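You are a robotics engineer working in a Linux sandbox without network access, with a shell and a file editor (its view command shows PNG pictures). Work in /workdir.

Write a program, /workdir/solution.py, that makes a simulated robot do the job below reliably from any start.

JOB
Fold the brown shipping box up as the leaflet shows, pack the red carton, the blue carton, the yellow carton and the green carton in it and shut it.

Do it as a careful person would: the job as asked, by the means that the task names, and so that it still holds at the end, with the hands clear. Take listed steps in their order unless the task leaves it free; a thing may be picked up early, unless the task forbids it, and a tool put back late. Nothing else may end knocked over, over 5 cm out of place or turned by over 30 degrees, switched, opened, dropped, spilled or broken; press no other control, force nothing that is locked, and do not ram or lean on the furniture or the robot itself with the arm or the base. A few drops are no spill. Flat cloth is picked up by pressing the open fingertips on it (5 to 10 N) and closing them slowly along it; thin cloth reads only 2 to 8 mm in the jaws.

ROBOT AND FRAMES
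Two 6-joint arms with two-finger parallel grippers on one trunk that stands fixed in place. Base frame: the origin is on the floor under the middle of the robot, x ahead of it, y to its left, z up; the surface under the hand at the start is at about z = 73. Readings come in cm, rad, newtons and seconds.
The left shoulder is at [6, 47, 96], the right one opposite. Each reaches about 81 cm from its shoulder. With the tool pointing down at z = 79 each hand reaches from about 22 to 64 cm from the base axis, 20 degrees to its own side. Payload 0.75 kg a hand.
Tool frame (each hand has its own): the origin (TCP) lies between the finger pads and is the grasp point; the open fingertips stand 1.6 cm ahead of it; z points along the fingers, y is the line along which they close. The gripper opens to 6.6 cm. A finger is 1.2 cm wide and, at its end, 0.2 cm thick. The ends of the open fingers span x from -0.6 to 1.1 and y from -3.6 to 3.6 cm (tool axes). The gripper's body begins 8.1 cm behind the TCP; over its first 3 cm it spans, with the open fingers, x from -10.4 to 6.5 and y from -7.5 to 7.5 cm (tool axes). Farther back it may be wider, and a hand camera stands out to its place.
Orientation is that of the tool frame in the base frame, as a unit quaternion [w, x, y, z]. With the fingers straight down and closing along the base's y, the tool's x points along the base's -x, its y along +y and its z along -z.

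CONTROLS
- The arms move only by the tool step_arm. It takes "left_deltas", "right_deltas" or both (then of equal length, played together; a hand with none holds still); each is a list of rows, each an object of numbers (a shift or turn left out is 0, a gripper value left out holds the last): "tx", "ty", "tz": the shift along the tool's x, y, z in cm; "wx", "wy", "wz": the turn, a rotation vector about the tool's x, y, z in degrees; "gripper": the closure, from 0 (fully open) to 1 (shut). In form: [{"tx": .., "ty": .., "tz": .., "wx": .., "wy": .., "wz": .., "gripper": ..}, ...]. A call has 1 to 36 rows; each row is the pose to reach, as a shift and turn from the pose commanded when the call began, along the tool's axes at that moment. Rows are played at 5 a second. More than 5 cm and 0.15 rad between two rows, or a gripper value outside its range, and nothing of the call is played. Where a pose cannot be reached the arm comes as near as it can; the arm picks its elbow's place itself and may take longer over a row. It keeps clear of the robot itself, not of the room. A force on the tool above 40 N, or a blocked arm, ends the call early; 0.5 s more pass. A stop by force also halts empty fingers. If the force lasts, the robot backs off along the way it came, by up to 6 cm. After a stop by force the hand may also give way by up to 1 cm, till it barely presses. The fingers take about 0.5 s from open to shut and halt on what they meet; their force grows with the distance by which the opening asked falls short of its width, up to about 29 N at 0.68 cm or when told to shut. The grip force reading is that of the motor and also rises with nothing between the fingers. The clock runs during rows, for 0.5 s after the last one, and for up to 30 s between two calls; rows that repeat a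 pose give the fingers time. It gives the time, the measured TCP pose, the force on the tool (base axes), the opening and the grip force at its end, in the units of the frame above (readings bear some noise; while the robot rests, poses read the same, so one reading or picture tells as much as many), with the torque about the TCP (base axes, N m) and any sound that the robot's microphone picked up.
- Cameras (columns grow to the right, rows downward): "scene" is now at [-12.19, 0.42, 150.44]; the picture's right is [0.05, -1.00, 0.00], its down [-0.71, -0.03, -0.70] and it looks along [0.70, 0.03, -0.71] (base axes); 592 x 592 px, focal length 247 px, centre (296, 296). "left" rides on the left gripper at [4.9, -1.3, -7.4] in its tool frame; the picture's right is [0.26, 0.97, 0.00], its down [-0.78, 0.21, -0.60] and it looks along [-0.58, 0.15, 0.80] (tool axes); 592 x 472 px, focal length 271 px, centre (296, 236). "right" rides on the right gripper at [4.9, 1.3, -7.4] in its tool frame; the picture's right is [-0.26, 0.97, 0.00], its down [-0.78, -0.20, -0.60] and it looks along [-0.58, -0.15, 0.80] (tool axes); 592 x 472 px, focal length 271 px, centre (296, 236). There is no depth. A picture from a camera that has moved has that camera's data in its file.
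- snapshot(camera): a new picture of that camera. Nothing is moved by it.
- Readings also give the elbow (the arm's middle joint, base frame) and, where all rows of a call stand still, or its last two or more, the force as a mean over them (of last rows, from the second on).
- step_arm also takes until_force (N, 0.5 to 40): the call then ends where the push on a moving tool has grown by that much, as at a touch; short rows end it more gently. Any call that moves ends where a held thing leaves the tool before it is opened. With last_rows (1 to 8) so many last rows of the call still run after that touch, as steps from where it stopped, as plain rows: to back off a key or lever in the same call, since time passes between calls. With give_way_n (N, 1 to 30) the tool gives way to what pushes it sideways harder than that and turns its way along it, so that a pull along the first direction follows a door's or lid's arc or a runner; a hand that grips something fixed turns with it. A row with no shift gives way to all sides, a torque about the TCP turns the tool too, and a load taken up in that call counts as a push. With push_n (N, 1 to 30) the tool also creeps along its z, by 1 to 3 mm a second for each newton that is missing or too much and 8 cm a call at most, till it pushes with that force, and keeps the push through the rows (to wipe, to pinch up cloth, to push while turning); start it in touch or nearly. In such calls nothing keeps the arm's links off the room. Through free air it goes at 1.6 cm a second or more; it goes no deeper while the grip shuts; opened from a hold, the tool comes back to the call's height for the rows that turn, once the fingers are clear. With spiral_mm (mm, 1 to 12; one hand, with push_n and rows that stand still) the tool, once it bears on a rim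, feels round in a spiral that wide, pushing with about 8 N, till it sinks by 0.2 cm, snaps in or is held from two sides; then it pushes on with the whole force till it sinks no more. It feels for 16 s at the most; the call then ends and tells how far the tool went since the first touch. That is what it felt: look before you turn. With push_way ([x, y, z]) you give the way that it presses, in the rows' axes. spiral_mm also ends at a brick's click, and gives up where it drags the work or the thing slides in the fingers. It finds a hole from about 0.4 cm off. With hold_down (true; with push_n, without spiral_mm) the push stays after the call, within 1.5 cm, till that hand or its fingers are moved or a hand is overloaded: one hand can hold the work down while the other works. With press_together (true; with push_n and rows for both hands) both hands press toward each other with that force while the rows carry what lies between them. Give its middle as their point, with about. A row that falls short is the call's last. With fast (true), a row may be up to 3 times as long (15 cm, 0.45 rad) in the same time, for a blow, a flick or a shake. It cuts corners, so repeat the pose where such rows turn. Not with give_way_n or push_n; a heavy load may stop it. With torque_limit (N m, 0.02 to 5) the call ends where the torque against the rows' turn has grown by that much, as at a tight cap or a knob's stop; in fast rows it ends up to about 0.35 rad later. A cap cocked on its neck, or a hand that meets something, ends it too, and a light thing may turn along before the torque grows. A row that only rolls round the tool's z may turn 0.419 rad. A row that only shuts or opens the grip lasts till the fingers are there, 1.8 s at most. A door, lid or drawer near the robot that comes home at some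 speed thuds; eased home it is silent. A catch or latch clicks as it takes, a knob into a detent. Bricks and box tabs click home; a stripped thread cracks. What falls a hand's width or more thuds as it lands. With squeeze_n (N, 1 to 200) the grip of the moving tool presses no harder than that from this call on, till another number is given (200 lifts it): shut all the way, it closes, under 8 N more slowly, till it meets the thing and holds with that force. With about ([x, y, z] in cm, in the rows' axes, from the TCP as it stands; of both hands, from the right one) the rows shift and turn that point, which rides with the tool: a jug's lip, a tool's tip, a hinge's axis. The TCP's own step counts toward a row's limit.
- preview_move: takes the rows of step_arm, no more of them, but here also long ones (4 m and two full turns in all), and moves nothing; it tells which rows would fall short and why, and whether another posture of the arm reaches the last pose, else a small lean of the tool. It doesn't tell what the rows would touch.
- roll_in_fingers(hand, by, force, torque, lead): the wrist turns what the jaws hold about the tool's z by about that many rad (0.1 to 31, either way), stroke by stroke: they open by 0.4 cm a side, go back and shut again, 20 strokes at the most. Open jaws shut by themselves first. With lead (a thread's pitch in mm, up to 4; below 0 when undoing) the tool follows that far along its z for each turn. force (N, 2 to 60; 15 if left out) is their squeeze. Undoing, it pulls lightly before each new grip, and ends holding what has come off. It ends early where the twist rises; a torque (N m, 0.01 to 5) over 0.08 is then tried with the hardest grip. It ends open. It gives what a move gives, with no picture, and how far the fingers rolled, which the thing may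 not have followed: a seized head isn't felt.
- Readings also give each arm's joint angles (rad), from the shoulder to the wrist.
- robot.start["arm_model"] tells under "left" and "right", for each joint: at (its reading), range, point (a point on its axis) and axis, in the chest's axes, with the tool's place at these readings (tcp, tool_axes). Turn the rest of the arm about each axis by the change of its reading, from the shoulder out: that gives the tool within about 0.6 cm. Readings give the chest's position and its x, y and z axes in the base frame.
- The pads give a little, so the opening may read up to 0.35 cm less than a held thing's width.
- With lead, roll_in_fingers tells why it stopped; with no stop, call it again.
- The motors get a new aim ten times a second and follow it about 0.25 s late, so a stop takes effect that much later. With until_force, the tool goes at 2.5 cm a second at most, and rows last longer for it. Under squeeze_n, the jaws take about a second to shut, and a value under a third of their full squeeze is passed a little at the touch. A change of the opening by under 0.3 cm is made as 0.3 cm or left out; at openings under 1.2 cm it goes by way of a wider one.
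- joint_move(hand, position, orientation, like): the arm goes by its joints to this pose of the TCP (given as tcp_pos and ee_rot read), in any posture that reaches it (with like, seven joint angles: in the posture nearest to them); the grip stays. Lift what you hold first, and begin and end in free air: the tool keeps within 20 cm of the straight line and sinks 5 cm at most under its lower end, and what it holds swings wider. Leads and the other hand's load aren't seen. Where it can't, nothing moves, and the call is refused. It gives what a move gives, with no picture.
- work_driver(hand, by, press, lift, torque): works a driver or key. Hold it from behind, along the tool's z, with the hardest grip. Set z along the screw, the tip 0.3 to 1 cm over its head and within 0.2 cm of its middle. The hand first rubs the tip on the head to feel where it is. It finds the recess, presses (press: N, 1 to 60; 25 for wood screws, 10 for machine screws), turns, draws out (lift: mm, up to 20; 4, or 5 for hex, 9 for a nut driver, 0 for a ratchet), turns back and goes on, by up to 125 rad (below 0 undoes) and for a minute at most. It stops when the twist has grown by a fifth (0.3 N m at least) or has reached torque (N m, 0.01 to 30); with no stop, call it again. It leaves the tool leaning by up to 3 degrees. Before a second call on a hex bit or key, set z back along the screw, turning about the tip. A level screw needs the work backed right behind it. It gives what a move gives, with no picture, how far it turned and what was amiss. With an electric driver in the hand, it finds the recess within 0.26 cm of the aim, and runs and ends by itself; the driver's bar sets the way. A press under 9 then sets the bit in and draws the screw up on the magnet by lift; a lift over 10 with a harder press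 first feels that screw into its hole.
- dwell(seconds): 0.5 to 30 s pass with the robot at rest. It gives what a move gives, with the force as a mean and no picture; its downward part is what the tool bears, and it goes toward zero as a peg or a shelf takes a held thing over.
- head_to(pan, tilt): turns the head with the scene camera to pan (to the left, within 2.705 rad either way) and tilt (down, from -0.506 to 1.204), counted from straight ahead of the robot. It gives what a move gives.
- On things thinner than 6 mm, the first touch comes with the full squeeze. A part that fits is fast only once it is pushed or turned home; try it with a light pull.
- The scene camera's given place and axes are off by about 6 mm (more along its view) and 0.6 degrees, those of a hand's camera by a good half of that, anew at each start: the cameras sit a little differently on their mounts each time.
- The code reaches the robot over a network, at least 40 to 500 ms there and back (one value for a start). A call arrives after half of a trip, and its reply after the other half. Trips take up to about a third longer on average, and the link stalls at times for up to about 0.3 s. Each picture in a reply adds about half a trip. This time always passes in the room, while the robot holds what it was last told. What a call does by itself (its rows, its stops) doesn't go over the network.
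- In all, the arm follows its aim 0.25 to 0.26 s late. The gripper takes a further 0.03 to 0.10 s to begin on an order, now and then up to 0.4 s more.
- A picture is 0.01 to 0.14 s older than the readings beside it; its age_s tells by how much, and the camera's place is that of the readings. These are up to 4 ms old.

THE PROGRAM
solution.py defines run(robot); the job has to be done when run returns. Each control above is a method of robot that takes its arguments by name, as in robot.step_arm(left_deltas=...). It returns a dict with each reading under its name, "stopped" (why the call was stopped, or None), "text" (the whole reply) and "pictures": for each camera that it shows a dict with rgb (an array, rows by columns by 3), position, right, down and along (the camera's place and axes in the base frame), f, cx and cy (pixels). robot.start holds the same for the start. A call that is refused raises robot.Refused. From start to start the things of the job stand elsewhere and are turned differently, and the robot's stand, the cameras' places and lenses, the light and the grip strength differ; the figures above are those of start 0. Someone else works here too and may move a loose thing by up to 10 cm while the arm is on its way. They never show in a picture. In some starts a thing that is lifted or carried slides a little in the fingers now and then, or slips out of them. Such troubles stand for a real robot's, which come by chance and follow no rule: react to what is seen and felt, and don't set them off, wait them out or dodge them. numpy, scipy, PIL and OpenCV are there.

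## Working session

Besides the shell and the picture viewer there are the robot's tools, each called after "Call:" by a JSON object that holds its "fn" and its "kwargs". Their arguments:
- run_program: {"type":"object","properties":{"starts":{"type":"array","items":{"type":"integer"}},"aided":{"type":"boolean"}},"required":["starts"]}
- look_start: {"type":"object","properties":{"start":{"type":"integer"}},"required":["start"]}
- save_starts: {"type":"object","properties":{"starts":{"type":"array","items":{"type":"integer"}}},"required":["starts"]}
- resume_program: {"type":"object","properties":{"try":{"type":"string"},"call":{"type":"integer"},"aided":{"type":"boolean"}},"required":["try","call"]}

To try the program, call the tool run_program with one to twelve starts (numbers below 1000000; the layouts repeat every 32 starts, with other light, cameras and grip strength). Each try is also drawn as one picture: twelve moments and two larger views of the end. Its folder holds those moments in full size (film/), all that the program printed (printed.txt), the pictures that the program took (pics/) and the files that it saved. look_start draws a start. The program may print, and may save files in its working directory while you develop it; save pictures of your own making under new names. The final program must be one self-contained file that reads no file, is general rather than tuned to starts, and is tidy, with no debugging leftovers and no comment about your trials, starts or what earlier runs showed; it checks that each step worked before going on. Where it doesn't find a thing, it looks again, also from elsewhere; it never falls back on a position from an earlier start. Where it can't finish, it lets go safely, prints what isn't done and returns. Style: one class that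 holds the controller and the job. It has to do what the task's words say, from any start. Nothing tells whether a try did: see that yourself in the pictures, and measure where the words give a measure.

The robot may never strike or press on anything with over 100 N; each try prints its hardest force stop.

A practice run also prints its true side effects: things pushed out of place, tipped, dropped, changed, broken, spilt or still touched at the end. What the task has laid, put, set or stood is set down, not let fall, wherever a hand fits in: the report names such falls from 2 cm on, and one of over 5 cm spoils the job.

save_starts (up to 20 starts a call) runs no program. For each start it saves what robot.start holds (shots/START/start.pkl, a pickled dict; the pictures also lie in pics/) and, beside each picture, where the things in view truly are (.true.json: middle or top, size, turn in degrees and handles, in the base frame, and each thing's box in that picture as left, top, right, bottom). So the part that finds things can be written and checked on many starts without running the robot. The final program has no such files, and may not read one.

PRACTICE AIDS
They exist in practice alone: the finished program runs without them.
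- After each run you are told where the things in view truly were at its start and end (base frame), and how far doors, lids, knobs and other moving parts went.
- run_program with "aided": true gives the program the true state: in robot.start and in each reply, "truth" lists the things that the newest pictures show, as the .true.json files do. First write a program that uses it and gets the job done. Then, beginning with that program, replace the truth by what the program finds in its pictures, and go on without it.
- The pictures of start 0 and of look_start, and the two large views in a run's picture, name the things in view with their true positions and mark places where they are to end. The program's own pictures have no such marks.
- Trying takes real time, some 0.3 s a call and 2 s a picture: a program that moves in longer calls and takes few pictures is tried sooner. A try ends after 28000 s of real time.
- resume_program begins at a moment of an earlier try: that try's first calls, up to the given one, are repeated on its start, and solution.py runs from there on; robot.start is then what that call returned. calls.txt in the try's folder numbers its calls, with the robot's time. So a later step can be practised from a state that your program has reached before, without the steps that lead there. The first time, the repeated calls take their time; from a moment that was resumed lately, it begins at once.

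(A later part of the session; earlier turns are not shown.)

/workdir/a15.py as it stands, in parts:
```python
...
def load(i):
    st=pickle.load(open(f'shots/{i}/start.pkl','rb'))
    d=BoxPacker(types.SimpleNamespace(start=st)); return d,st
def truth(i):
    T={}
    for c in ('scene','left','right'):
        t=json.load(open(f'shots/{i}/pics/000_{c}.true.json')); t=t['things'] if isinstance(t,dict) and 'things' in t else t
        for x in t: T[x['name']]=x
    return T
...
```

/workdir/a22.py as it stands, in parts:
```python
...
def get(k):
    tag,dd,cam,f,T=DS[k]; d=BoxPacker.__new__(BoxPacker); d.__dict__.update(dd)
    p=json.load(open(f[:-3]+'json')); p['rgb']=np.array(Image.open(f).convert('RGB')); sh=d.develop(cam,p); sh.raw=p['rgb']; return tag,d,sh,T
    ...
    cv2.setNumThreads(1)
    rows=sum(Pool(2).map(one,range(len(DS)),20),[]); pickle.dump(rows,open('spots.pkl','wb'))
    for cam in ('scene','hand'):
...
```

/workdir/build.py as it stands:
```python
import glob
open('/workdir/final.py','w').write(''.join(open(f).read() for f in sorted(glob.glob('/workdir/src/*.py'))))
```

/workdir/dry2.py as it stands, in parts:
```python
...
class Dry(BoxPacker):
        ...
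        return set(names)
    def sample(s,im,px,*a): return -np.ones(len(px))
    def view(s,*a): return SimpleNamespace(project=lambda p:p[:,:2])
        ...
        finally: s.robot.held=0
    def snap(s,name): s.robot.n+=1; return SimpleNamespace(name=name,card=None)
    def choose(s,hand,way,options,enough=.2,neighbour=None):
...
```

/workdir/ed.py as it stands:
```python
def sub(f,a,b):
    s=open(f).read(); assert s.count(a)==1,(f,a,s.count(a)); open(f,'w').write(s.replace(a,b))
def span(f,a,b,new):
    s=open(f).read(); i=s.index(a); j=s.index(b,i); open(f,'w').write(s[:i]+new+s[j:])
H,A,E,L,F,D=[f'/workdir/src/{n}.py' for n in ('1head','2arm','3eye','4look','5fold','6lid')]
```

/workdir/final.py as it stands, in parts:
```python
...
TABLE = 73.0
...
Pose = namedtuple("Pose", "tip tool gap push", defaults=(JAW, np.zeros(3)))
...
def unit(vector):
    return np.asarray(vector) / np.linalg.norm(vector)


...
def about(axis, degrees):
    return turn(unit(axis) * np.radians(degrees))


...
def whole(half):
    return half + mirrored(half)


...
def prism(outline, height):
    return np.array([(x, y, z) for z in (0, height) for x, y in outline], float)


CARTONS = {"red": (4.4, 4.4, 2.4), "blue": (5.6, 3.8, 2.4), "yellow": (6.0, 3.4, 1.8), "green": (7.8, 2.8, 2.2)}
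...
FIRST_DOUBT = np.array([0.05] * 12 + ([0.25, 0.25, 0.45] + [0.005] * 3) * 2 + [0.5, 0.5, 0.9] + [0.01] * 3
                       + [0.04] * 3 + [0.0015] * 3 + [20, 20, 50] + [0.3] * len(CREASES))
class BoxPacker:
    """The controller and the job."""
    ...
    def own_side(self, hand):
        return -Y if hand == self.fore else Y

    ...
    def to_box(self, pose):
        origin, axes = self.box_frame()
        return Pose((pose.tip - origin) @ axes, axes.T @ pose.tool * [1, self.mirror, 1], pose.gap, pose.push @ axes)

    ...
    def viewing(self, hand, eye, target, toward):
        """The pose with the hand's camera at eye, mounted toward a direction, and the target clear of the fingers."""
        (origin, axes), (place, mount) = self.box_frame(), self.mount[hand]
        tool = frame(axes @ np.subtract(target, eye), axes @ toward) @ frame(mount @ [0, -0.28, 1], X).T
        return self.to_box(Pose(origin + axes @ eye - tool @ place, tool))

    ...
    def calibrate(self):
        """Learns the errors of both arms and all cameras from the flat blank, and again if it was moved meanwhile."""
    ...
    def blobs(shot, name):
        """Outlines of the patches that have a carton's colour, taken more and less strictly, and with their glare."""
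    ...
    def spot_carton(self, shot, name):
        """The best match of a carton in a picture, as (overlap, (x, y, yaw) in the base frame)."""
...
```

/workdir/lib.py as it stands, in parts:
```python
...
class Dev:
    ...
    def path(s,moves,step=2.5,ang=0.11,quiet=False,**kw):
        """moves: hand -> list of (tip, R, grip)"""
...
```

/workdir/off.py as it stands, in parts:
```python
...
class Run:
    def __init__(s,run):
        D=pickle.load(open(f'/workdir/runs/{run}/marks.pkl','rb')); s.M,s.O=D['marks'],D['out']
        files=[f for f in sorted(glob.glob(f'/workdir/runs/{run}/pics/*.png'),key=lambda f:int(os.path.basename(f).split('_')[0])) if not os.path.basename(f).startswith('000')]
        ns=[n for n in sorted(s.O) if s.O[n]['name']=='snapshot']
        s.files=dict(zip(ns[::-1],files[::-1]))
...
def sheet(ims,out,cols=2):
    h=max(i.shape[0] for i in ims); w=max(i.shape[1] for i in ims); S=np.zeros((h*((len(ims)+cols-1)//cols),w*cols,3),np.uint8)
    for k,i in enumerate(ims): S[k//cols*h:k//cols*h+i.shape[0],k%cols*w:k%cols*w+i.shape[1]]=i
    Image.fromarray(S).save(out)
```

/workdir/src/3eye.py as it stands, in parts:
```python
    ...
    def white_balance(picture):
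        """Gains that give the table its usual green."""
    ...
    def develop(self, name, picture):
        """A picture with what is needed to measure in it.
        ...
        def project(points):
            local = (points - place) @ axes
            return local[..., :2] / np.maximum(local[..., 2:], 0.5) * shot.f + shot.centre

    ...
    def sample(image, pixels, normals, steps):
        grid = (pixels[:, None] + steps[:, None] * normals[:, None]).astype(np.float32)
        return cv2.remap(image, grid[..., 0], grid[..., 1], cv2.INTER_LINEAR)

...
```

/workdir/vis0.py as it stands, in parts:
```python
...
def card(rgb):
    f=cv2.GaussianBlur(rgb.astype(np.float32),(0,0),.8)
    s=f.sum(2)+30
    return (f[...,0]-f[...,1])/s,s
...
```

View /workdir/v.png

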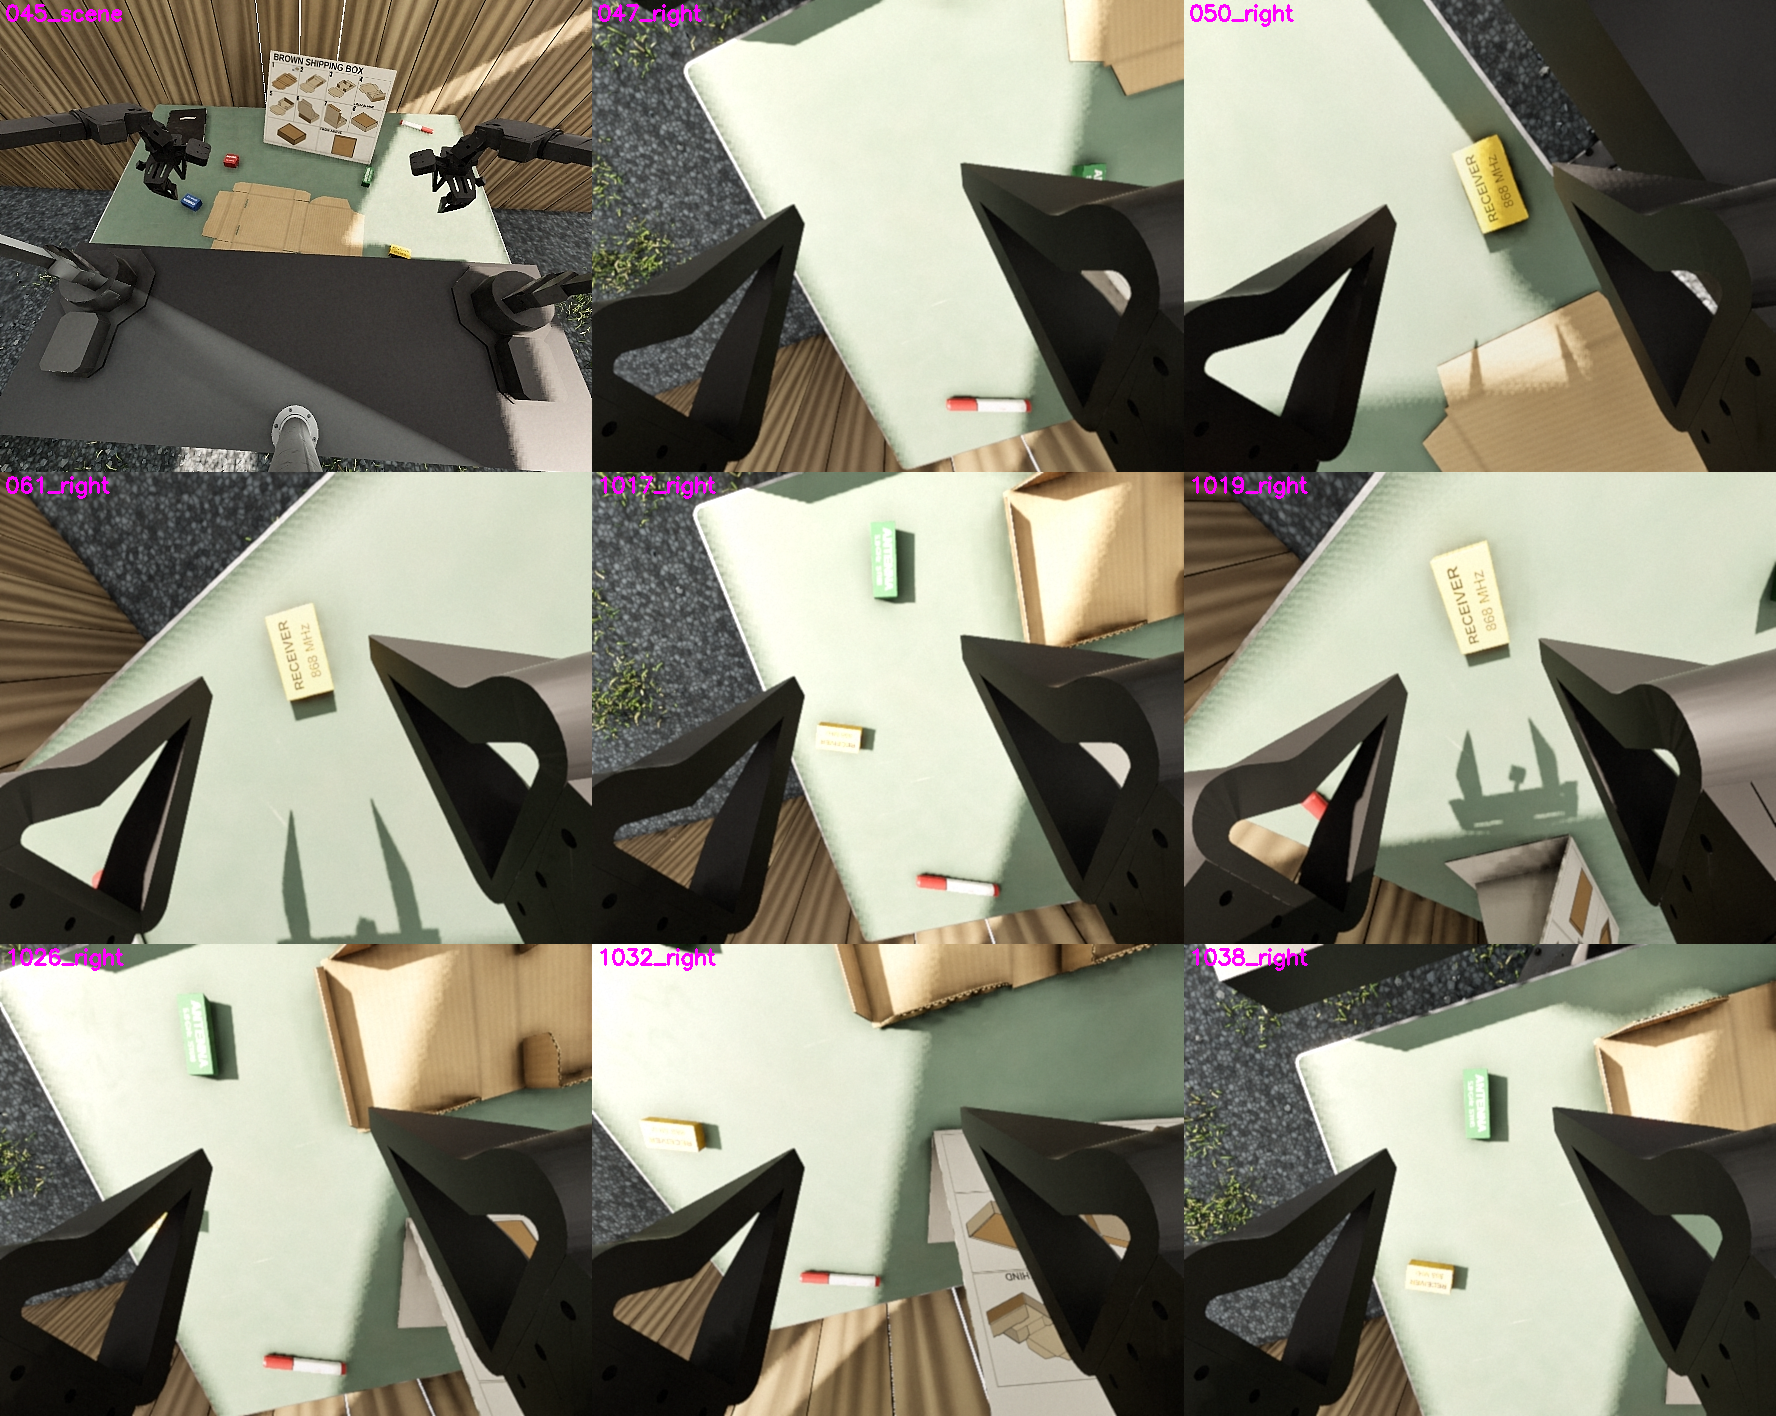

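```bash
cd /workdir; cat > raw.py <<'EOF'
"""Look at pictures of an unaided run by the camera data in their json files."""
from off import *
class Raw(BoxPacker):
    def __init__(s,run):
        s.dir=f'/workdir/runs/{run}/pics/'; s.state=np.zeros(len(FIRST_DOUBT)); s.mirror=1
        s.balance={n:s.white_balance(s.pic('000_'+n)) for n in ('scene','left','right')}
    def pic(s,f):
        p=json.load(open(s.dir+f+'.json')); p['rgb']=np.array(Image.open(s.dir+f+'.png').convert('RGB')); p['position']=np.array(p['position']); return p
    def shot(s,f):
        cam=f.split('_')[1]; p=s.pic(f); b=s.balance; s.balance={'scene':b[cam]}
        sh=s.develop('scene',p); s.balance=b; sh.name=cam; sh.raw=p['rgb']; return sh
    def view(s,shot,state):
        t=copy.copy(shot); t.name='scene'; return BoxPacker.view(s,t,state)
EOF
cat > a30.py <<'EOF'
from raw import *
d=Raw('088_start92'); print(d.balance)
for f,pts in [('061_right',[(300,150),(315,205),(290,165),(350,100),(250,200)]),('1017_right',[(225,265),(258,270),(245,275),(300,265),(200,100)]),('1019_right',[(270,85),(300,165),(310,150),(350,100)]),('1032_right',[(60,190),(90,195),(80,240),(80,140)]),('1038_right',[(228,335),(250,343),(240,380)])]:
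    sh=d.shot(f); print(f,d.spot_carton(sh,'yellow'),d.spot_carton(sh,'green'))
    for x,y in pts: print('   ',sh.raw[y,x],sh.rgb[y,x].round(),round(float(sh.card[y,x]),2))
EOF
python3 a30.py
```

```text
{'scene': array([0.96, 1.  , 1.08]), 'left': array([0.94, 1.  , 1.05]), 'right': array([0.97, 1.  , 1.07])}
061_right (0, None) (0, None)
    [253 249 213] [252. 249. 218.] 1.3
    [246 236 190] [242. 233. 194.] 1.3
    [191 178 132] [205. 195. 160.] 0.7
    [226 231 212] [224. 230. 215.] -0.59
    [214 220 199] [213. 221. 206.] -0.81
1017_right (np.float64(0.4880491617076179), array([ 51.63, -56.81,  73.87])) (np.float64(0.9553683241247385), array([ 32.58, -44.89, 165.73]))
    [255 255 236] [255. 254. 238.] 0.56
    [255 255 234] [253. 251. 231.] 1.06
    [255 255 238] [255. 255. 238.] 0.56
    [241 246 225] [239. 245. 228.] -0.47
    [252 254 235] [253. 254. 238.] 0.25
1019_right (0, None) (0, None)
    [255 253 219] [254. 252. 223.] 1.28
    [250 249 208] [251. 250. 214.] 1.3
    [252 241 196] [247. 236. 199.] 1.3
    [218 224 202] [216. 224. 208.] -0.79
1032_right (np.float64(0.5461807657231978), array([ 51.94, -56.45,  69.39])) (0, None)
    [255 255 250] [255. 255. 251.] 0.1
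    [255 253 235] [255. 253. 237.] 0.79
    [237 240 223] [236. 240. 227.] -0.22
    [251 253 238] [250. 253. 239.] 0.07
1038_right (np.float64(0.7269620621081441), array([ 52.48, -57.59,  73.98])) (np.float64(0.9734526260497733), array([ 32.4 , -44.95, 166.76]))
    [255 252 221] [253. 249. 222.] 1.3
    [253 247 212] [252. 246. 217.] 1.3
    [230 236 216] [228. 235. 220.] -0.7
```

```bash
cd /workdir; cat > dry3.py <<'EOF'
"""Calibration views only, with the blank jittered."""
from dry2 import *
from multiprocessing import Pool
def one(a):
    n,seed=a; d=Dry(n,seed); d.thresh=-9; b=d.robot.truth['brown shipping box']; r=np.random.default_rng(seed+n*100)
    if seed: b['centre']=list(np.array(b['centre'])+[*r.uniform(-5,5,2),0]); b['yaw']+=r.uniform(-10,10)
    try: d.calibrate(); return n,seed,min(x[1] for x in d.log)
    except RuntimeError as e: return n,seed,str(e),np.round(b['centre']),b['yaw']
if __name__=='__main__':
    R=Pool(2).map(one,[(n,s) for n in range(32) for s in range(4)])
    print([r for r in R if isinstance(r[2],str)]); print(np.percentile([r[2] for r in R if not isinstance(r[2],str)],[0,5,25,50]))
EOF
time timeout 550 python3 dry3.py 2>&1 | tail -30
```

```text
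  NO ROOM calibrate><genexpr>>look_round>take_view right [np.float64(-1.21), np.float64(-1.21), np.float64(-1.13), np.float64(-1.13), np.float64(-0.73), np.float64(-0.73), np.float64(-0.4), np.float64(-0.4), np.float64(-2.04), np.float64(-2.04)]
[(13, 0, 'the right hand has no room', array([40., -1., 73.]), 149.0)]
[0.   0.1  0.13 0.18]
real	3m2.658s
user	5m49.078s
sys	0m0.344s
```

```bash
cd /workdir; time timeout 550 python3 a22.py 2>&1 | tail -12 | cut -c1-1500
```

```text
scene red 96 miss 0 ov [0.84 0.89 0.92] err [0.41 0.95 1.16] yaw [1.54 6.65 9.49]
scene blue 100 miss 3 ov [0.86 0.89 0.92] err [0.63 1.09 1.19] yaw [ 1.71  7.68 10.48]
scene yellow 114 miss 1 ov [0.85 0.89 0.91] err [0.55 0.91 1.21] yaw [1.48 5.96 8.35]
scene green 95 miss 3 ov [0.8  0.85 0.89] err [0.58 1.02 1.08] yaw [ 1.91  6.52 10.34]
hand red 116 miss 2 ov [0.88 0.94 0.96] err [0.42 0.98 1.04] yaw [0.57 3.29 5.55]
hand blue 114 miss 2 ov [0.9  0.94 0.96] err [0.39 0.88 1.01] yaw [0.58 1.52 1.67]
hand yellow 191 miss 6 ov [0.83 0.89 0.92] err [0.4  0.86 1.84] yaw [0.76 2.87 7.49]
hand green 170 miss 3 ov [0.87 0.93 0.95] err [0.51 0.9  1.32] yaw [0.47 1.29 2.19]
false [('2#65', 'left', 'green', np.float64(0.82), [49.0, -48.0]), ('33#512', 'scene', 'green', np.float64(0.71), [51.0, -40.0])]
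28
real	1m12.538s
user	2m14.659s
sys	0m3.523s
```

```bash
cd /workdir; cat >> ed.py <<'EOF'
def S(a,b):
    fs=[f for f in (H,A,E,L,F,D) if a in open(f).read()]
    assert len(fs)==1,(a,fs)
    sub(fs[0],a,b)
EOF
cat > /tmp/e.py <<'EOF'
import sys; sys.path.insert(0,'/workdir')
from ed import *
S('''        """Brings the hand's camera as near to eye as it gets."""
        home = self.to_box(Pose(self.model[hand].points[0], np.eye(3))).tip - eye
        poses = [self.viewing(hand, eye + nearer * unit(home * [0.3, 1, 0]), target, toward)
                 for nearer in (0, 5, 10, 15, 21) for toward in (*towards, -self.own_side(hand))]
''','''        """Brings the hand's camera as near to eye as it gets, turned some other way if need be."""
        home, own = self.to_box(Pose(self.model[hand].points[0], np.eye(3))).tip - eye, self.own_side(hand)
        poses = [self.viewing(hand, eye + nearer * unit(home * [0.3, 1, 0]), target, toward)
                 for turns in ((*towards, -own), (X, -X, own)) for nearer in (0, 5, 10, 15, 21) for toward in turns]
''')
S('''        colour, least = {"red": (np.minimum(red - green, red - 2 * green + blue), (12, 24, 39, 55, 60, 50)),
                         "blue": (blue - np.maximum(red, green), (7, 14, 22, 31, 36, 33)),
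                         "yellow": (np.minimum(2 * green - red - blue, 0.6 * (red - blue)), (8, 16, 26, 37, 44, 46)),
                         "green": (np.minimum(green - red, green - blue + 4), (12, 22, 30, 34, 31, 25))}[name]
        strength = colour / np.interp(level, (20, 60, 110, 165, 200, 240), least)
''','''        warmth = (red - blue) * np.interp(level, (230, 250), (0.6, 1))
        colour, least = {"red": (np.minimum(red - green, red - 2 * green + blue), (12, 24, 39, 55, 60, 50, 40)),
                         "blue": (blue - np.maximum(red, green), (7, 14, 22, 31, 36, 33, 28)),
                         "yellow": (np.minimum(2 * green - red - blue, warmth), (8, 16, 26, 37, 44, 42, 25)),
                         "green": (np.minimum(green - red, green - blue + 4), (12, 22, 30, 34, 31, 25, 22))}[name]
        strength = colour / np.interp(level, (20, 60, 110, 165, 200, 235, 252), least)
''')
EOF
python3 /tmp/e.py && python3 build.py && python3 a30.py | grep right; time timeout 550 python3 a22.py 2>&1 | tail -12 | cut -c1-1500
```

```text
{'scene': array([0.96, 1.  , 1.08]), 'left': array([0.94, 1.  , 1.05]), 'right': array([0.97, 1.  , 1.07])}
061_right (np.float64(0.9506442784639346), array([ 52.92, -55.33,  67.24])) (0, None)
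1017_right (np.float64(0.9292688644009304), array([ 52.06, -57.08,  69.6 ])) (np.float64(0.9546864647182026), array([ 32.55, -44.89, 165.8 ]))
1019_right (np.float64(0.9506415840730659), array([ 52.27, -55.09,  66.93])) (0, None)
1032_right (np.float64(0.9052649545928004), array([ 52.11, -56.87,  66.51])) (0, None)
1038_right (np.float64(0.9366142072382996), array([ 52.17, -57.31,  69.89])) (np.float64(0.9757940615163021), array([ 32.39, -44.96, 166.74]))
scene red 96 miss 0 ov [0.84 0.89 0.92] err [0.41 0.95 1.16] yaw [1.54 6.65 9.49]
scene blue 100 miss 3 ov [0.86 0.89 0.92] err [0.63 1.09 1.19] yaw [ 1.71  7.68 10.48]
scene yellow 114 miss 0 ov [0.86 0.89 0.91] err [0.54 0.91 1.21] yaw [1.51 6.83 8.35]
scene green 95 miss 3 ov [0.8  0.85 0.89] err [0.58 1.02 1.08] yaw [ 1.91  6.52 10.34]
hand red 116 miss 2 ov [0.88 0.94 0.96] err [0.42 0.98 1.04] yaw [0.57 3.29 5.55]
hand blue 114 miss 2 ov [0.9  0.94 0.96] err [0.39 0.88 1.  ] yaw [0.58 1.46 1.67]
hand yellow 191 miss 6 ov [0.83 0.89 0.92] err [0.4  0.85 1.84] yaw [0.76 2.87 6.3 ]
hand green 170 miss 3 ov [0.86 0.93 0.95] err [0.51 0.89 1.32] yaw [0.47 1.29 2.19]
false [('12#570', 'left', 'yellow', np.float64(0.79), [42.0, 16.0]), ('16#57', 'left', 'yellow', np.float64(0.79), [50.0, -7.0]), ('16#587', 'left', 'yellow', np.float64(0.61), [38.0, -17.0]), ('16#597', 'left', 'yellow', np.float64(0.76), [40.0, -11.0]), ('2#65', 'left', 'green', np.float64(0.82), [49.0, -48.0]), ('33#512', 'scene', 'green', np.float64(0.71), [51.0, -40.0]), ('s1', 'right', 'green', np.float64(0.7), [53.0, -21.0]), ('s16', 'left', 'yellow', np.float64(0.75), [34.0, -9.0])]
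27
real	1m17.789s
user	2m23.870s
sys	0m4.082s
```

```bash
cd /workdir; cat > a31.py <<'EOF'
from a22 import *
rows=pickle.load(open('spots.pkl','rb')); ims=[]
for k,tag,cam,n,ov,e,vis,t,p in rows:
    if ov>.6 and not np.hypot(*e[:2])<(7 if tag[0]=='s' else 2.5):
        tag,d,sh,T=get(k); L_,W_,H_=CARTONS[n]
        px=d.view(sh,d.state).project(prism(whole([(L_/2,-W_/2),(L_/2,W_/2)]),H_)@about(Z,p[2]).T+[*p[:2],TABLE])
        im=sh.raw.copy(); cv2.polylines(im,[cv2.convexHull(px.astype(np.int32))],True,(255,0,255)); cv2.putText(im,f'{tag} {n} {ov:.2f}',(5,20),0,.7,(255,0,255),2); ims.append(im[:472])
        x,y=px.mean(0).astype(int); print(tag,n,sh.rgb[y-2:y+3,x-2:x+3].mean((0,1)))
sheet(ims,'v.png',3)
EOF
python3 a31.py
```

```text
12#570 yellow [253.24 231.07 184.86]
16#57 yellow [254.42 254.2  223.73]
16#587 yellow [254.07 254.43 226.18]
16#597 yellow [254.5  254.62 234.5 ]
2#65 green [32.37 58.36 34.54]
33#512 green [136.26 158.82 141.02]
s1 green [216.71 239.61 215.89]
s16 yellow [254.49 253.01 219.83]
```

View /workdir/v.png

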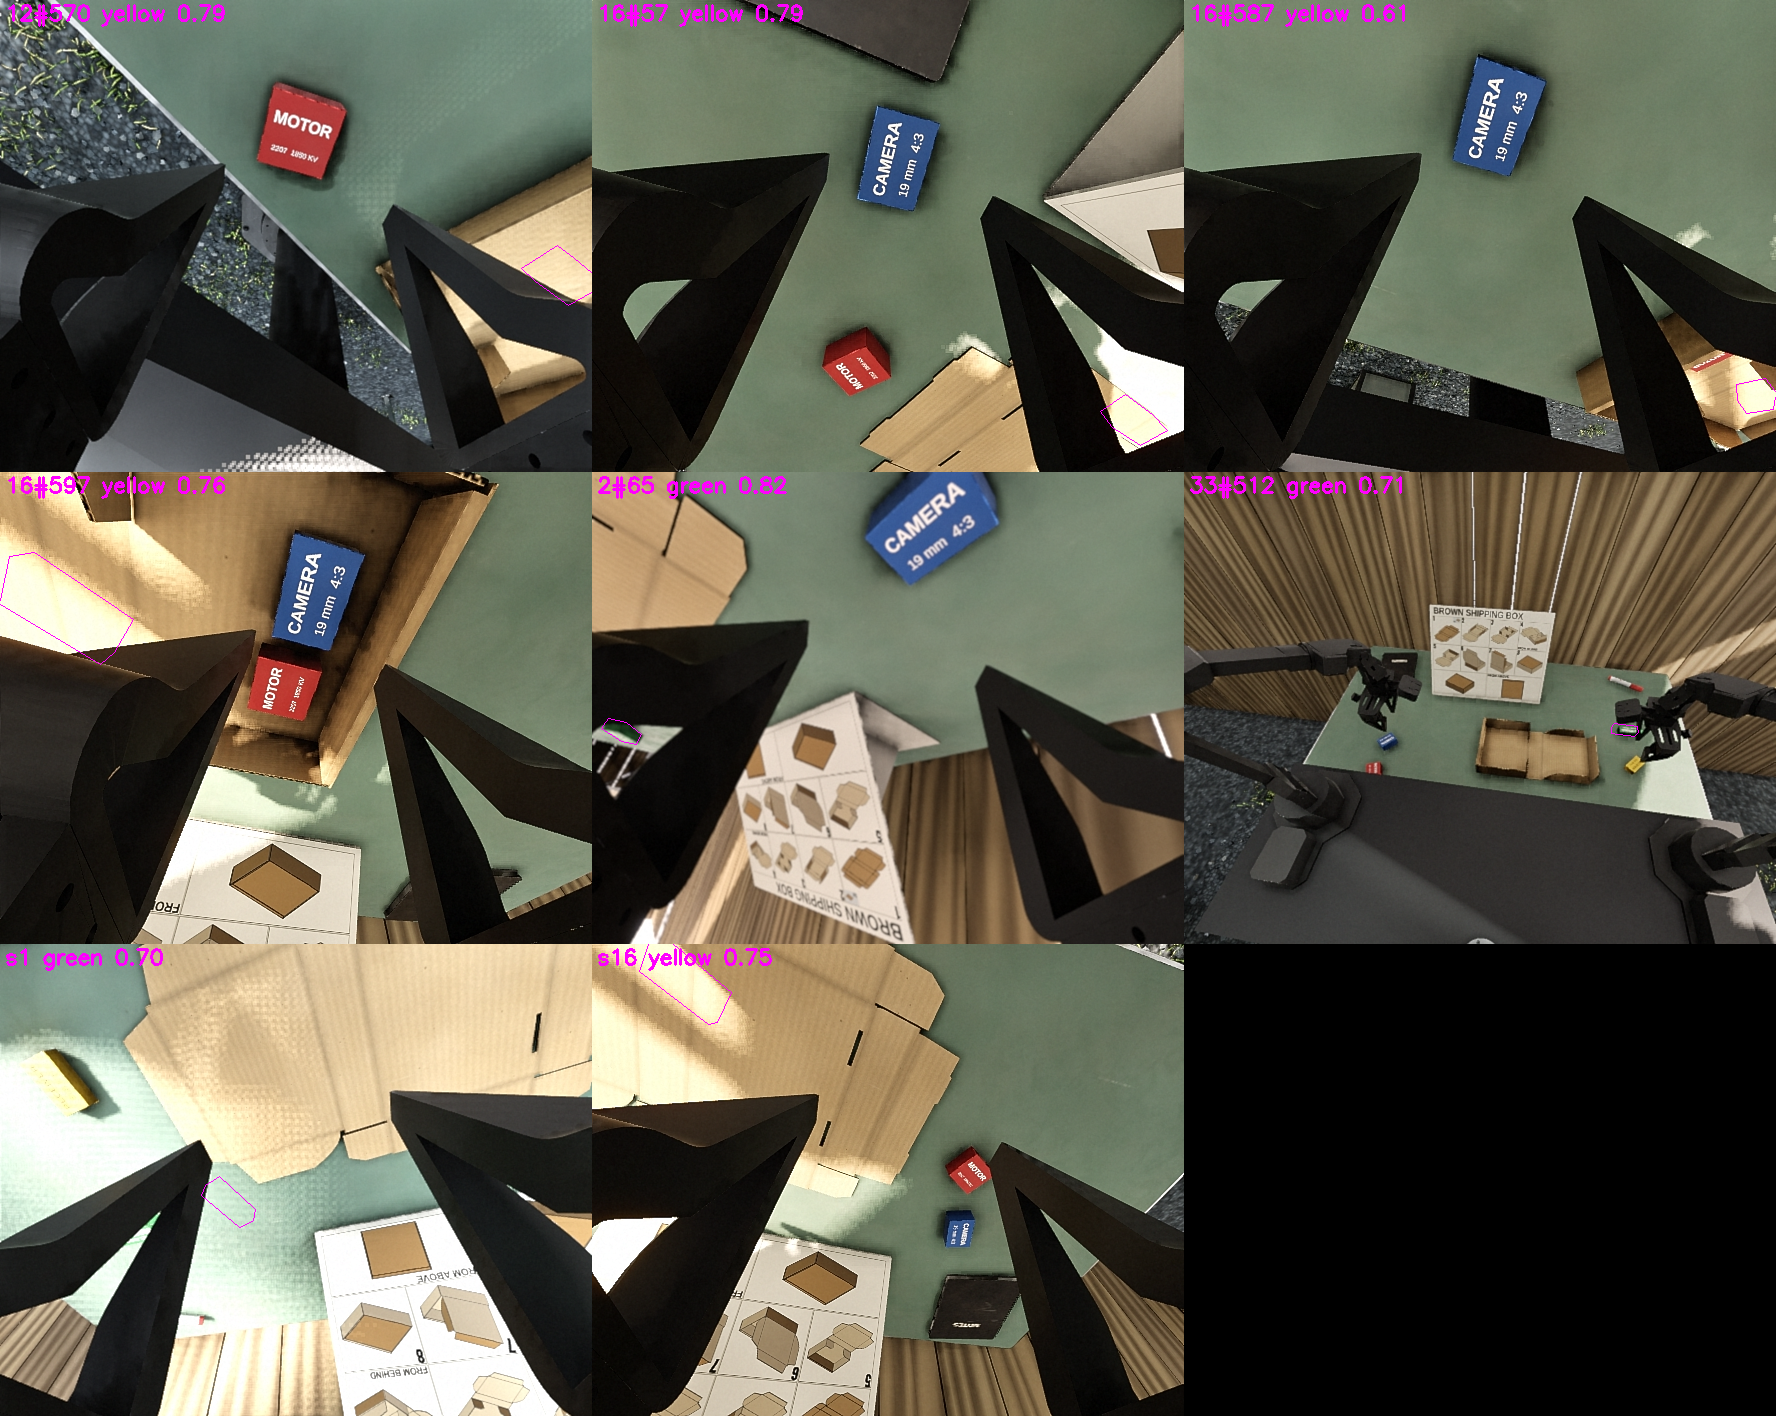

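```bash
cd /workdir; cat > /tmp/e.py <<'EOF'
import sys; sys.path.insert(0,'/workdir')
from ed import *
S('(12, 24, 39, 55, 60, 50, 40)','(12, 24, 39, 55, 60, 51, 50)')
S('(7, 14, 22, 31, 36, 33, 28)','(7, 14, 22, 31, 36, 33, 33)')
S('(12, 22, 30, 34, 31, 25, 22)','(12, 22, 30, 34, 31, 26, 25)')
S('''        """Outlines of the patches that have a carton's colour, taken more and less strictly, and with their glare."""
''','''        """Outlines of the patches that have a carton's colour, taken more and less strictly, and with their glare.

        Each comes with a weight for its misfit: sunlight turns card pale yellow too, so such a patch must fit better.
        """
''')
S('''                if len(contour) >= 12 and np.mean(strength[y:y + rows, x:x + columns] > 1) > 0.08:
                    yield cv2.convexHull((contour + np.array([[-0.4, 0], [0.4, 0], [0, -0.4], [0, 0.4]]))
                                         .reshape(-1, 2).astype(np.float32))
''','''                patch = np.s_[y:y + rows, x:x + columns]
                if len(contour) >= 12 and np.mean(strength[patch] > 1) > 0.08:
                    pale = name == "yellow" and np.median(level[patch][mask[patch] > 0]) > 242
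                    rim = contour + np.array([[-0.4, 0], [0.4, 0], [0, -0.4], [0, 0.4]])
                    yield cv2.convexHull(rim.reshape(-1, 2).astype(np.float32)), 2 if pale else 1
''')
S("for blob in self.blobs(shot, name):","for blob, weight in self.blobs(shot, name):")
S('''                if 1 - result.fun > best[0]:
                    best = 1 - result.fun, result.x * [1, 1, 20]
''','''                if 1 - weight * result.fun > best[0]:
                    best = 1 - weight * result.fun, result.x * [1, 1, 20]
''')
S('''        def cost(place):
            bare = max(np.mean(self.sample(shot.card, self.view(shot, self.state).project(ring + [*place, TABLE]),
                                           np.zeros((len(ring), 2)), np.zeros(1)) < -0.4) for shot in shots)
''','''        def bare_share(shot, place):
            pixels = self.view(shot, self.state).project(ring + [*place, TABLE])
            card, rgb = (self.sample(image, pixels, 0 * pixels, np.zeros(1)) for image in (shot.card, shot.rgb))
            return np.mean((card < -0.4) | (card < 0.4) & (rgb.sum(2) > 660))

        def cost(place):
            bare = max(bare_share(shot, place) for shot in shots)
''')
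EOF
python3 /tmp/e.py && python3 build.py && python3 a30.py | grep right; time timeout 550 python3 a22.py 2>&1 | tail -12 | cut -c1-1500
```

```text
{'scene': array([0.96, 1.  , 1.08]), 'left': array([0.94, 1.  , 1.05]), 'right': array([0.97, 1.  , 1.07])}
061_right (np.float64(0.9012885569278692), array([ 52.92, -55.33,  67.24])) (0, None)
1017_right (np.float64(0.8585377288018607), array([ 52.06, -57.08,  69.6 ])) (np.float64(0.9543117766647597), array([ 32.59, -44.89, 165.82]))
1019_right (np.float64(0.9012831681461317), array([ 52.27, -55.09,  66.93])) (0, None)
1032_right (np.float64(0.8105299091856009), array([ 52.11, -56.87,  66.51])) (0, None)
1038_right (np.float64(0.8732284144765992), array([ 52.17, -57.31,  69.89])) (np.float64(0.9726386397747585), array([ 32.42, -44.96, 166.85]))
scene red 96 miss 0 ov [0.84 0.89 0.92] err [0.41 0.95 1.16] yaw [1.54 6.65 9.49]
scene blue 100 miss 3 ov [0.86 0.89 0.92] err [0.63 1.09 1.19] yaw [ 1.71  7.68 10.48]
scene yellow 114 miss 0 ov [0.83 0.88 0.9 ] err [0.54 0.91 1.21] yaw [1.51 6.83 8.35]
scene green 95 miss 3 ov [0.8  0.85 0.89] err [0.58 1.02 1.08] yaw [ 1.91  6.52 10.34]
hand red 116 miss 2 ov [0.88 0.94 0.96] err [0.42 0.98 1.04] yaw [0.57 3.29 5.55]
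hand blue 114 miss 2 ov [0.9  0.94 0.96] err [0.39 0.88 1.  ] yaw [0.58 1.46 1.67]
hand yellow 191 miss 6 ov [0.8  0.89 0.92] err [0.4  0.85 1.84] yaw [0.76 2.87 6.3 ]
hand green 170 miss 3 ov [0.87 0.93 0.95] err [0.51 0.91 1.32] yaw [0.47 1.29 2.19]
false [('2#65', 'left', 'green', np.float64(0.82), [49.0, -48.0]), ('33#512', 'scene', 'green', np.float64(0.71), [51.0, -40.0])]
28
real	1m12.441s
user	2m14.663s
sys	0m3.407s
```

View /workdir/v.png

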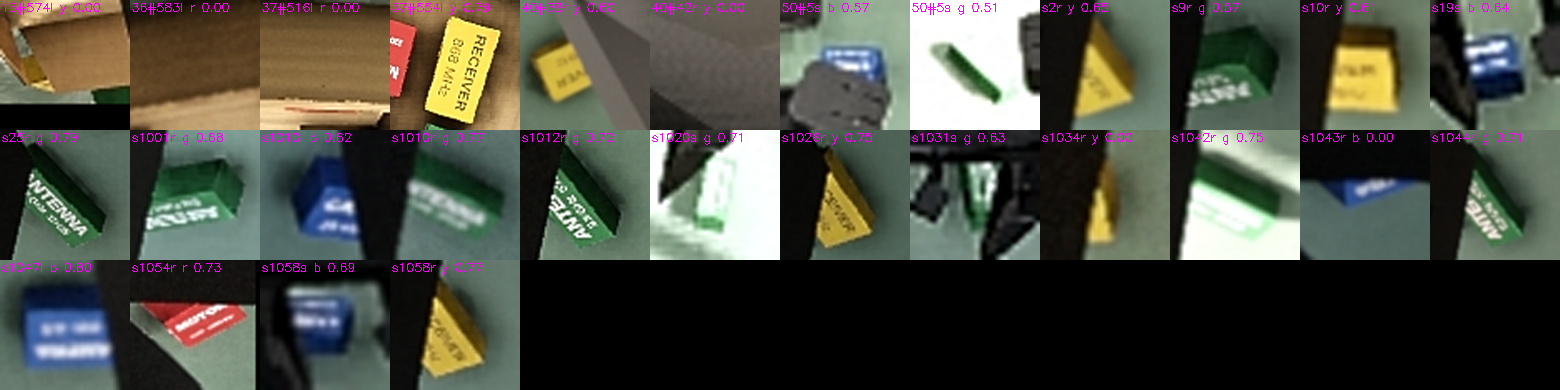

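```bash
cd /workdir; cat > /tmp/e.py <<'EOF'
import sys; sys.path.insert(0,'/workdir')
from ed import *
S('np.median(level[patch][mask[patch] > 0]) > 242','np.median(blue[patch][mask[patch] > 0]) > 165')
EOF
python3 /tmp/e.py && python3 build.py; cat > ends.py <<'EOF'
import sys,glob,os
from off import *
ims=[]
for r in sorted(glob.glob(f'runs/{sys.argv[1]}_start*')):
    fs=sorted(glob.glob(r+'/pics/*.png'),key=lambda f:int(os.path.basename(f).split('_')[0]))
    hand=[f for f in fs if 'scene' not in f][-1]
    im=np.array(Image.open(hand).convert('RGB'))[:340,90:500].copy(); cv2.putText(im,r.split('start')[1],(5,24),0,.9,(255,0,255),2); ims.append(im)
sheet(ims,'v.png',4)
EOF
python3 ends.py 088; (timeout 550 python3 a22.py >/tmp/a22.txt 2>&1; python3 ends.py 088); tail -10 /tmp/a22.txt | cut -c1-600; python3 a30.py | grep right
```

```text
scene red 96 miss 0 ov [0.84 0.89 0.92] err [0.41 0.95 1.16] yaw [1.54 6.65 9.49]
scene blue 100 miss 3 ov [0.86 0.89 0.92] err [0.63 1.09 1.19] yaw [ 1.71  7.68 10.48]
scene yellow 114 miss 0 ov [0.83 0.89 0.9 ] err [0.54 0.91 1.21] yaw [1.51 6.83 8.35]
scene green 95 miss 3 ov [0.8  0.85 0.89] err [0.58 1.02 1.08] yaw [ 1.91  6.52 10.34]
hand red 116 miss 2 ov [0.88 0.94 0.96] err [0.42 0.98 1.04] yaw [0.57 3.29 5.55]
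hand blue 114 miss 2 ov [0.9  0.94 0.96] err [0.39 0.88 1.  ] yaw [0.58 1.46 1.67]
hand yellow 191 miss 6 ov [0.82 0.89 0.92] err [0.4  0.85 1.84] yaw [0.76 2.87 6.3 ]
hand green 170 miss 3 ov [0.87 0.93 0.95] err [0.51 0.91 1.32] yaw [0.47 1.29 2.19]
false [('2#65', 'left', 'green', np.float64(0.82), [49.0, -48.0]), ('33#512', 'scene', 'green', np.float64(0.71), [51.0, -40.0])]
27
{'scene': array([0.96, 1.  , 1.08]), 'left': array([0.94, 1.  , 1.05]), 'right': array([0.97, 1.  , 1.07])}
061_right (np.float64(0.9012885569278692), array([ 52.92, -55.33,  67.24])) (0, None)
1017_right (np.float64(0.8585377288018607), array([ 52.06, -57.08,  69.6 ])) (np.float64(0.9543117766647597), array([ 32.59, -44.89, 165.82]))
1019_right (np.float64(0.9012831681461317), array([ 52.27, -55.09,  66.93])) (0, None)
1032_right (np.float64(0.8105299091856009), array([ 52.11, -56.87,  66.51])) (0, None)
1038_right (np.float64(0.8732284144765992), array([ 52.17, -57.31,  69.89])) (np.float64(0.9726386397747585), array([ 32.42, -44.96, 166.85]))
```

View /workdir/v.png

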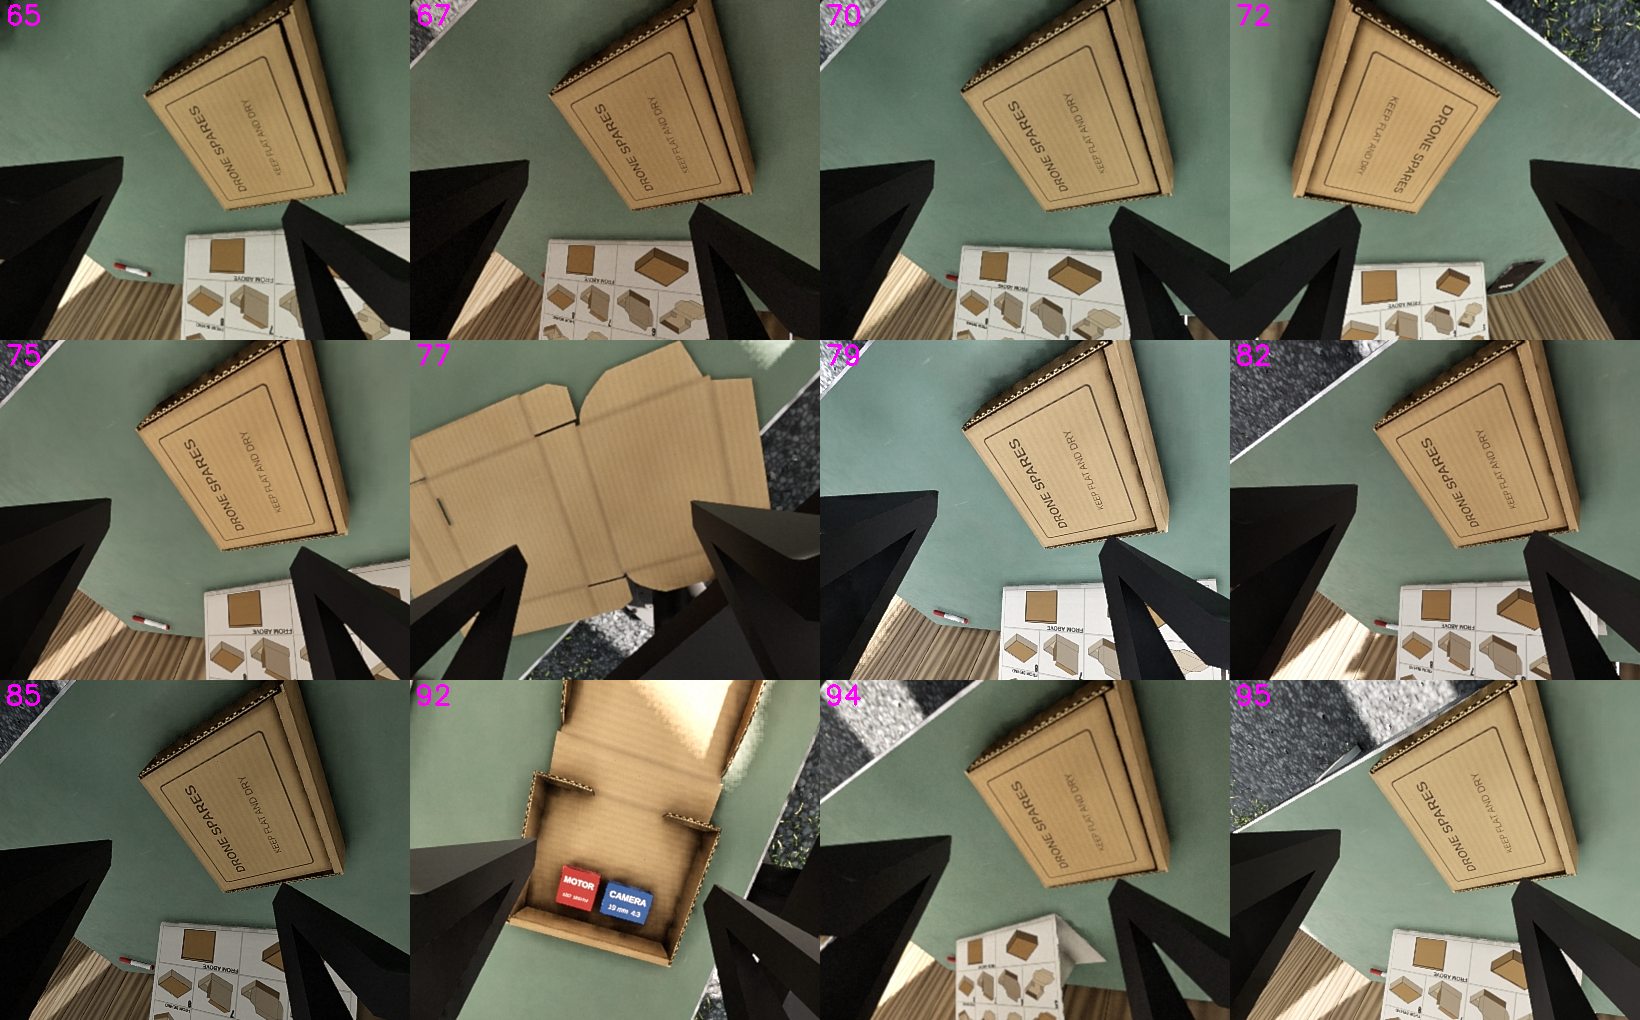

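```bash
cd /workdir; sed -i 's/    def sample(s,im,px,\*a): return -np.ones(len(px))/    def sample(s,im,px,*a): return -np.ones((len(px),1)+((3,) if im==3 else ()))/; s/return SimpleNamespace(name=name,card=None)/return SimpleNamespace(name=name,card=None,rgb=3)/' dry2.py
(timeout 570 python3 dry2.py 0.03 $(seq 0 15) > /tmp/d1.txt 2>&1 &  timeout 570 python3 dry2.py 0.03 $(seq 16 31) > /tmp/d2.txt 2>&1; wait); cat /tmp/d1.txt /tmp/d2.txt | grep -v "^The box is folded" | cut -c1-170 | awk '{ if ($2=="calls") print $1,$3,$5; else print }' | tr '\n' ';'; echo; grep -c "^The box is folded" /tmp/d1.txt /tmp/d2.txt
```

```text
0 537 4226;1 556 4327;2 538 4212;3 570 4343;4 585 4473;5 555 4338;6 556 4319;7 538 4306;8 537 4242;9 570 4393;10 555 4301;11 537 4235;12 557 4365;13 540 4238;14 522 4167;15 553 4301;16 540 4225;17 522 4228;18 537 4290;19 537 4301;20 567 4325;21 571 4454;22 504 4074;23 556 4418;24 537 4250;25 541 4301;26 555 4362;27 537 4275;28 570 4367;29 574 4459;30 537 4254;31 572 4410;
/tmp/d1.txt:16
/tmp/d2.txt:16
```

```bash
cd /workdir; grep -n -i "stop\|force" runs/088_start85/calls.txt | head; awk '{print $4}' runs/088_start85/calls.txt | sort | uniq -c; grep -n "" runs/088_start85/printed.txt; ls runs/088_start85/pics | grep png | sort -n | head -70 | tr '\n' ' '; grep -n joint_move runs/088_start85/calls.txt | head -20 | tr '\n' ';'
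```

```text
      7 dwell
      4 joint_move
    153 snapshot
    544 step_arm
1:raising the near wall: stopped in row 8 (left hand): the force on the tool passed its limit at 40 N (the readings are from after the stop); the commanded pose is now the measured one
2:The box is folded, packed and shut.
000_left.png 000_right.png 000_scene.png 006_scene.png 009_left.png 012_left.png 015_left.png 018_left.png 021_left.png 024_left.png 028_right.png 031_right.png 034_right.png 037_right.png 039_right.png 042_right.png 044_scene.png 045_scene.png 046_scene.png 048_right.png 051_right.png 062_right.png 065_scene.png 067_left.png 069_left.png 080_left.png 082_scene.png 084_left.png 087_left.png 097_left.png 102_left.png 105_right.png 116_scene.png 118_left.png 123_left.png 126_right.png 136_scene.png 138_left.png 142_right.png 144_left.png 162_left.png 164_left.png 166_left.png 176_left.png 178_left.png 183_left.png 186_right.png 196_scene.png 198_left.png 200_left.png 210_left.png 212_left.png 221_left.png 225_right.png 234_left.png 236_left.png 248_scene.png 250_left.png 254_right.png 263_left.png 265_left.png 274_left.png 276_left.png 285_left.png 288_right.png 297_left.png 300_right.png 304_left.png 314_left.png 316_left.png 1:1 0.9 s joint_move;3:3 4.8 s joint_move;209:209 430.7 s joint_move;215:215 444.9 s joint_move;
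```

```bash
cd /workdir; sed -n 185,222p runs/088_start85/calls.txt | tr '\n' ';'; cat > sh.py <<'EOF'
import sys
from off import *
ims=[]
for n in sys.argv[2:]:
    f=glob.glob(f'runs/{sys.argv[1]}/pics/{int(n):03d}_*.png')[0]; im=np.array(Image.open(f).convert('RGB')); im=(im[60:414,100:544] if 'scene' in f else cv2.resize(im,(444,354))).copy()
    cv2.putText(im,os.path.basename(f)[:-4],(5,20),0,.6,(255,0,255),2); ims.append(im)
sheet(ims,'v.png',4)
EOF
python3 sh.py 088_start85 198 200 210 212 221 225 234 236 248 250 254 263
```

```text
185 382.1 s step_arm;186 385.4 s step_arm;187 385.5 s snapshot;188 389.1 s step_arm;189 391.9 s step_arm;190 392.0 s snapshot;191 393.6 s step_arm;192 394.5 s step_arm;193 396.3 s step_arm;194 397.7 s step_arm;195 399.0 s step_arm;196 401.9 s step_arm;197 407.0 s step_arm;198 407.1 s snapshot;199 412.6 s step_arm;200 412.7 s snapshot;201 414.9 s step_arm;202 416.7 s step_arm;203 417.9 s step_arm;204 424.3 s step_arm;205 426.4 s step_arm;206 427.8 s step_arm;207 429.0 s step_arm;208 429.9 s step_arm;209 430.7 s joint_move;210 433.0 s step_arm;211 433.1 s snapshot;212 438.4 s step_arm;213 438.5 s snapshot;214 443.9 s step_arm;215 444.9 s joint_move;216 447.9 s step_arm;217 447.9 s snapshot;218 449.5 s step_arm;219 450.5 s step_arm;220 452.2 s step_arm;221 453.6 s step_arm;222 454.8 s step_arm;
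```

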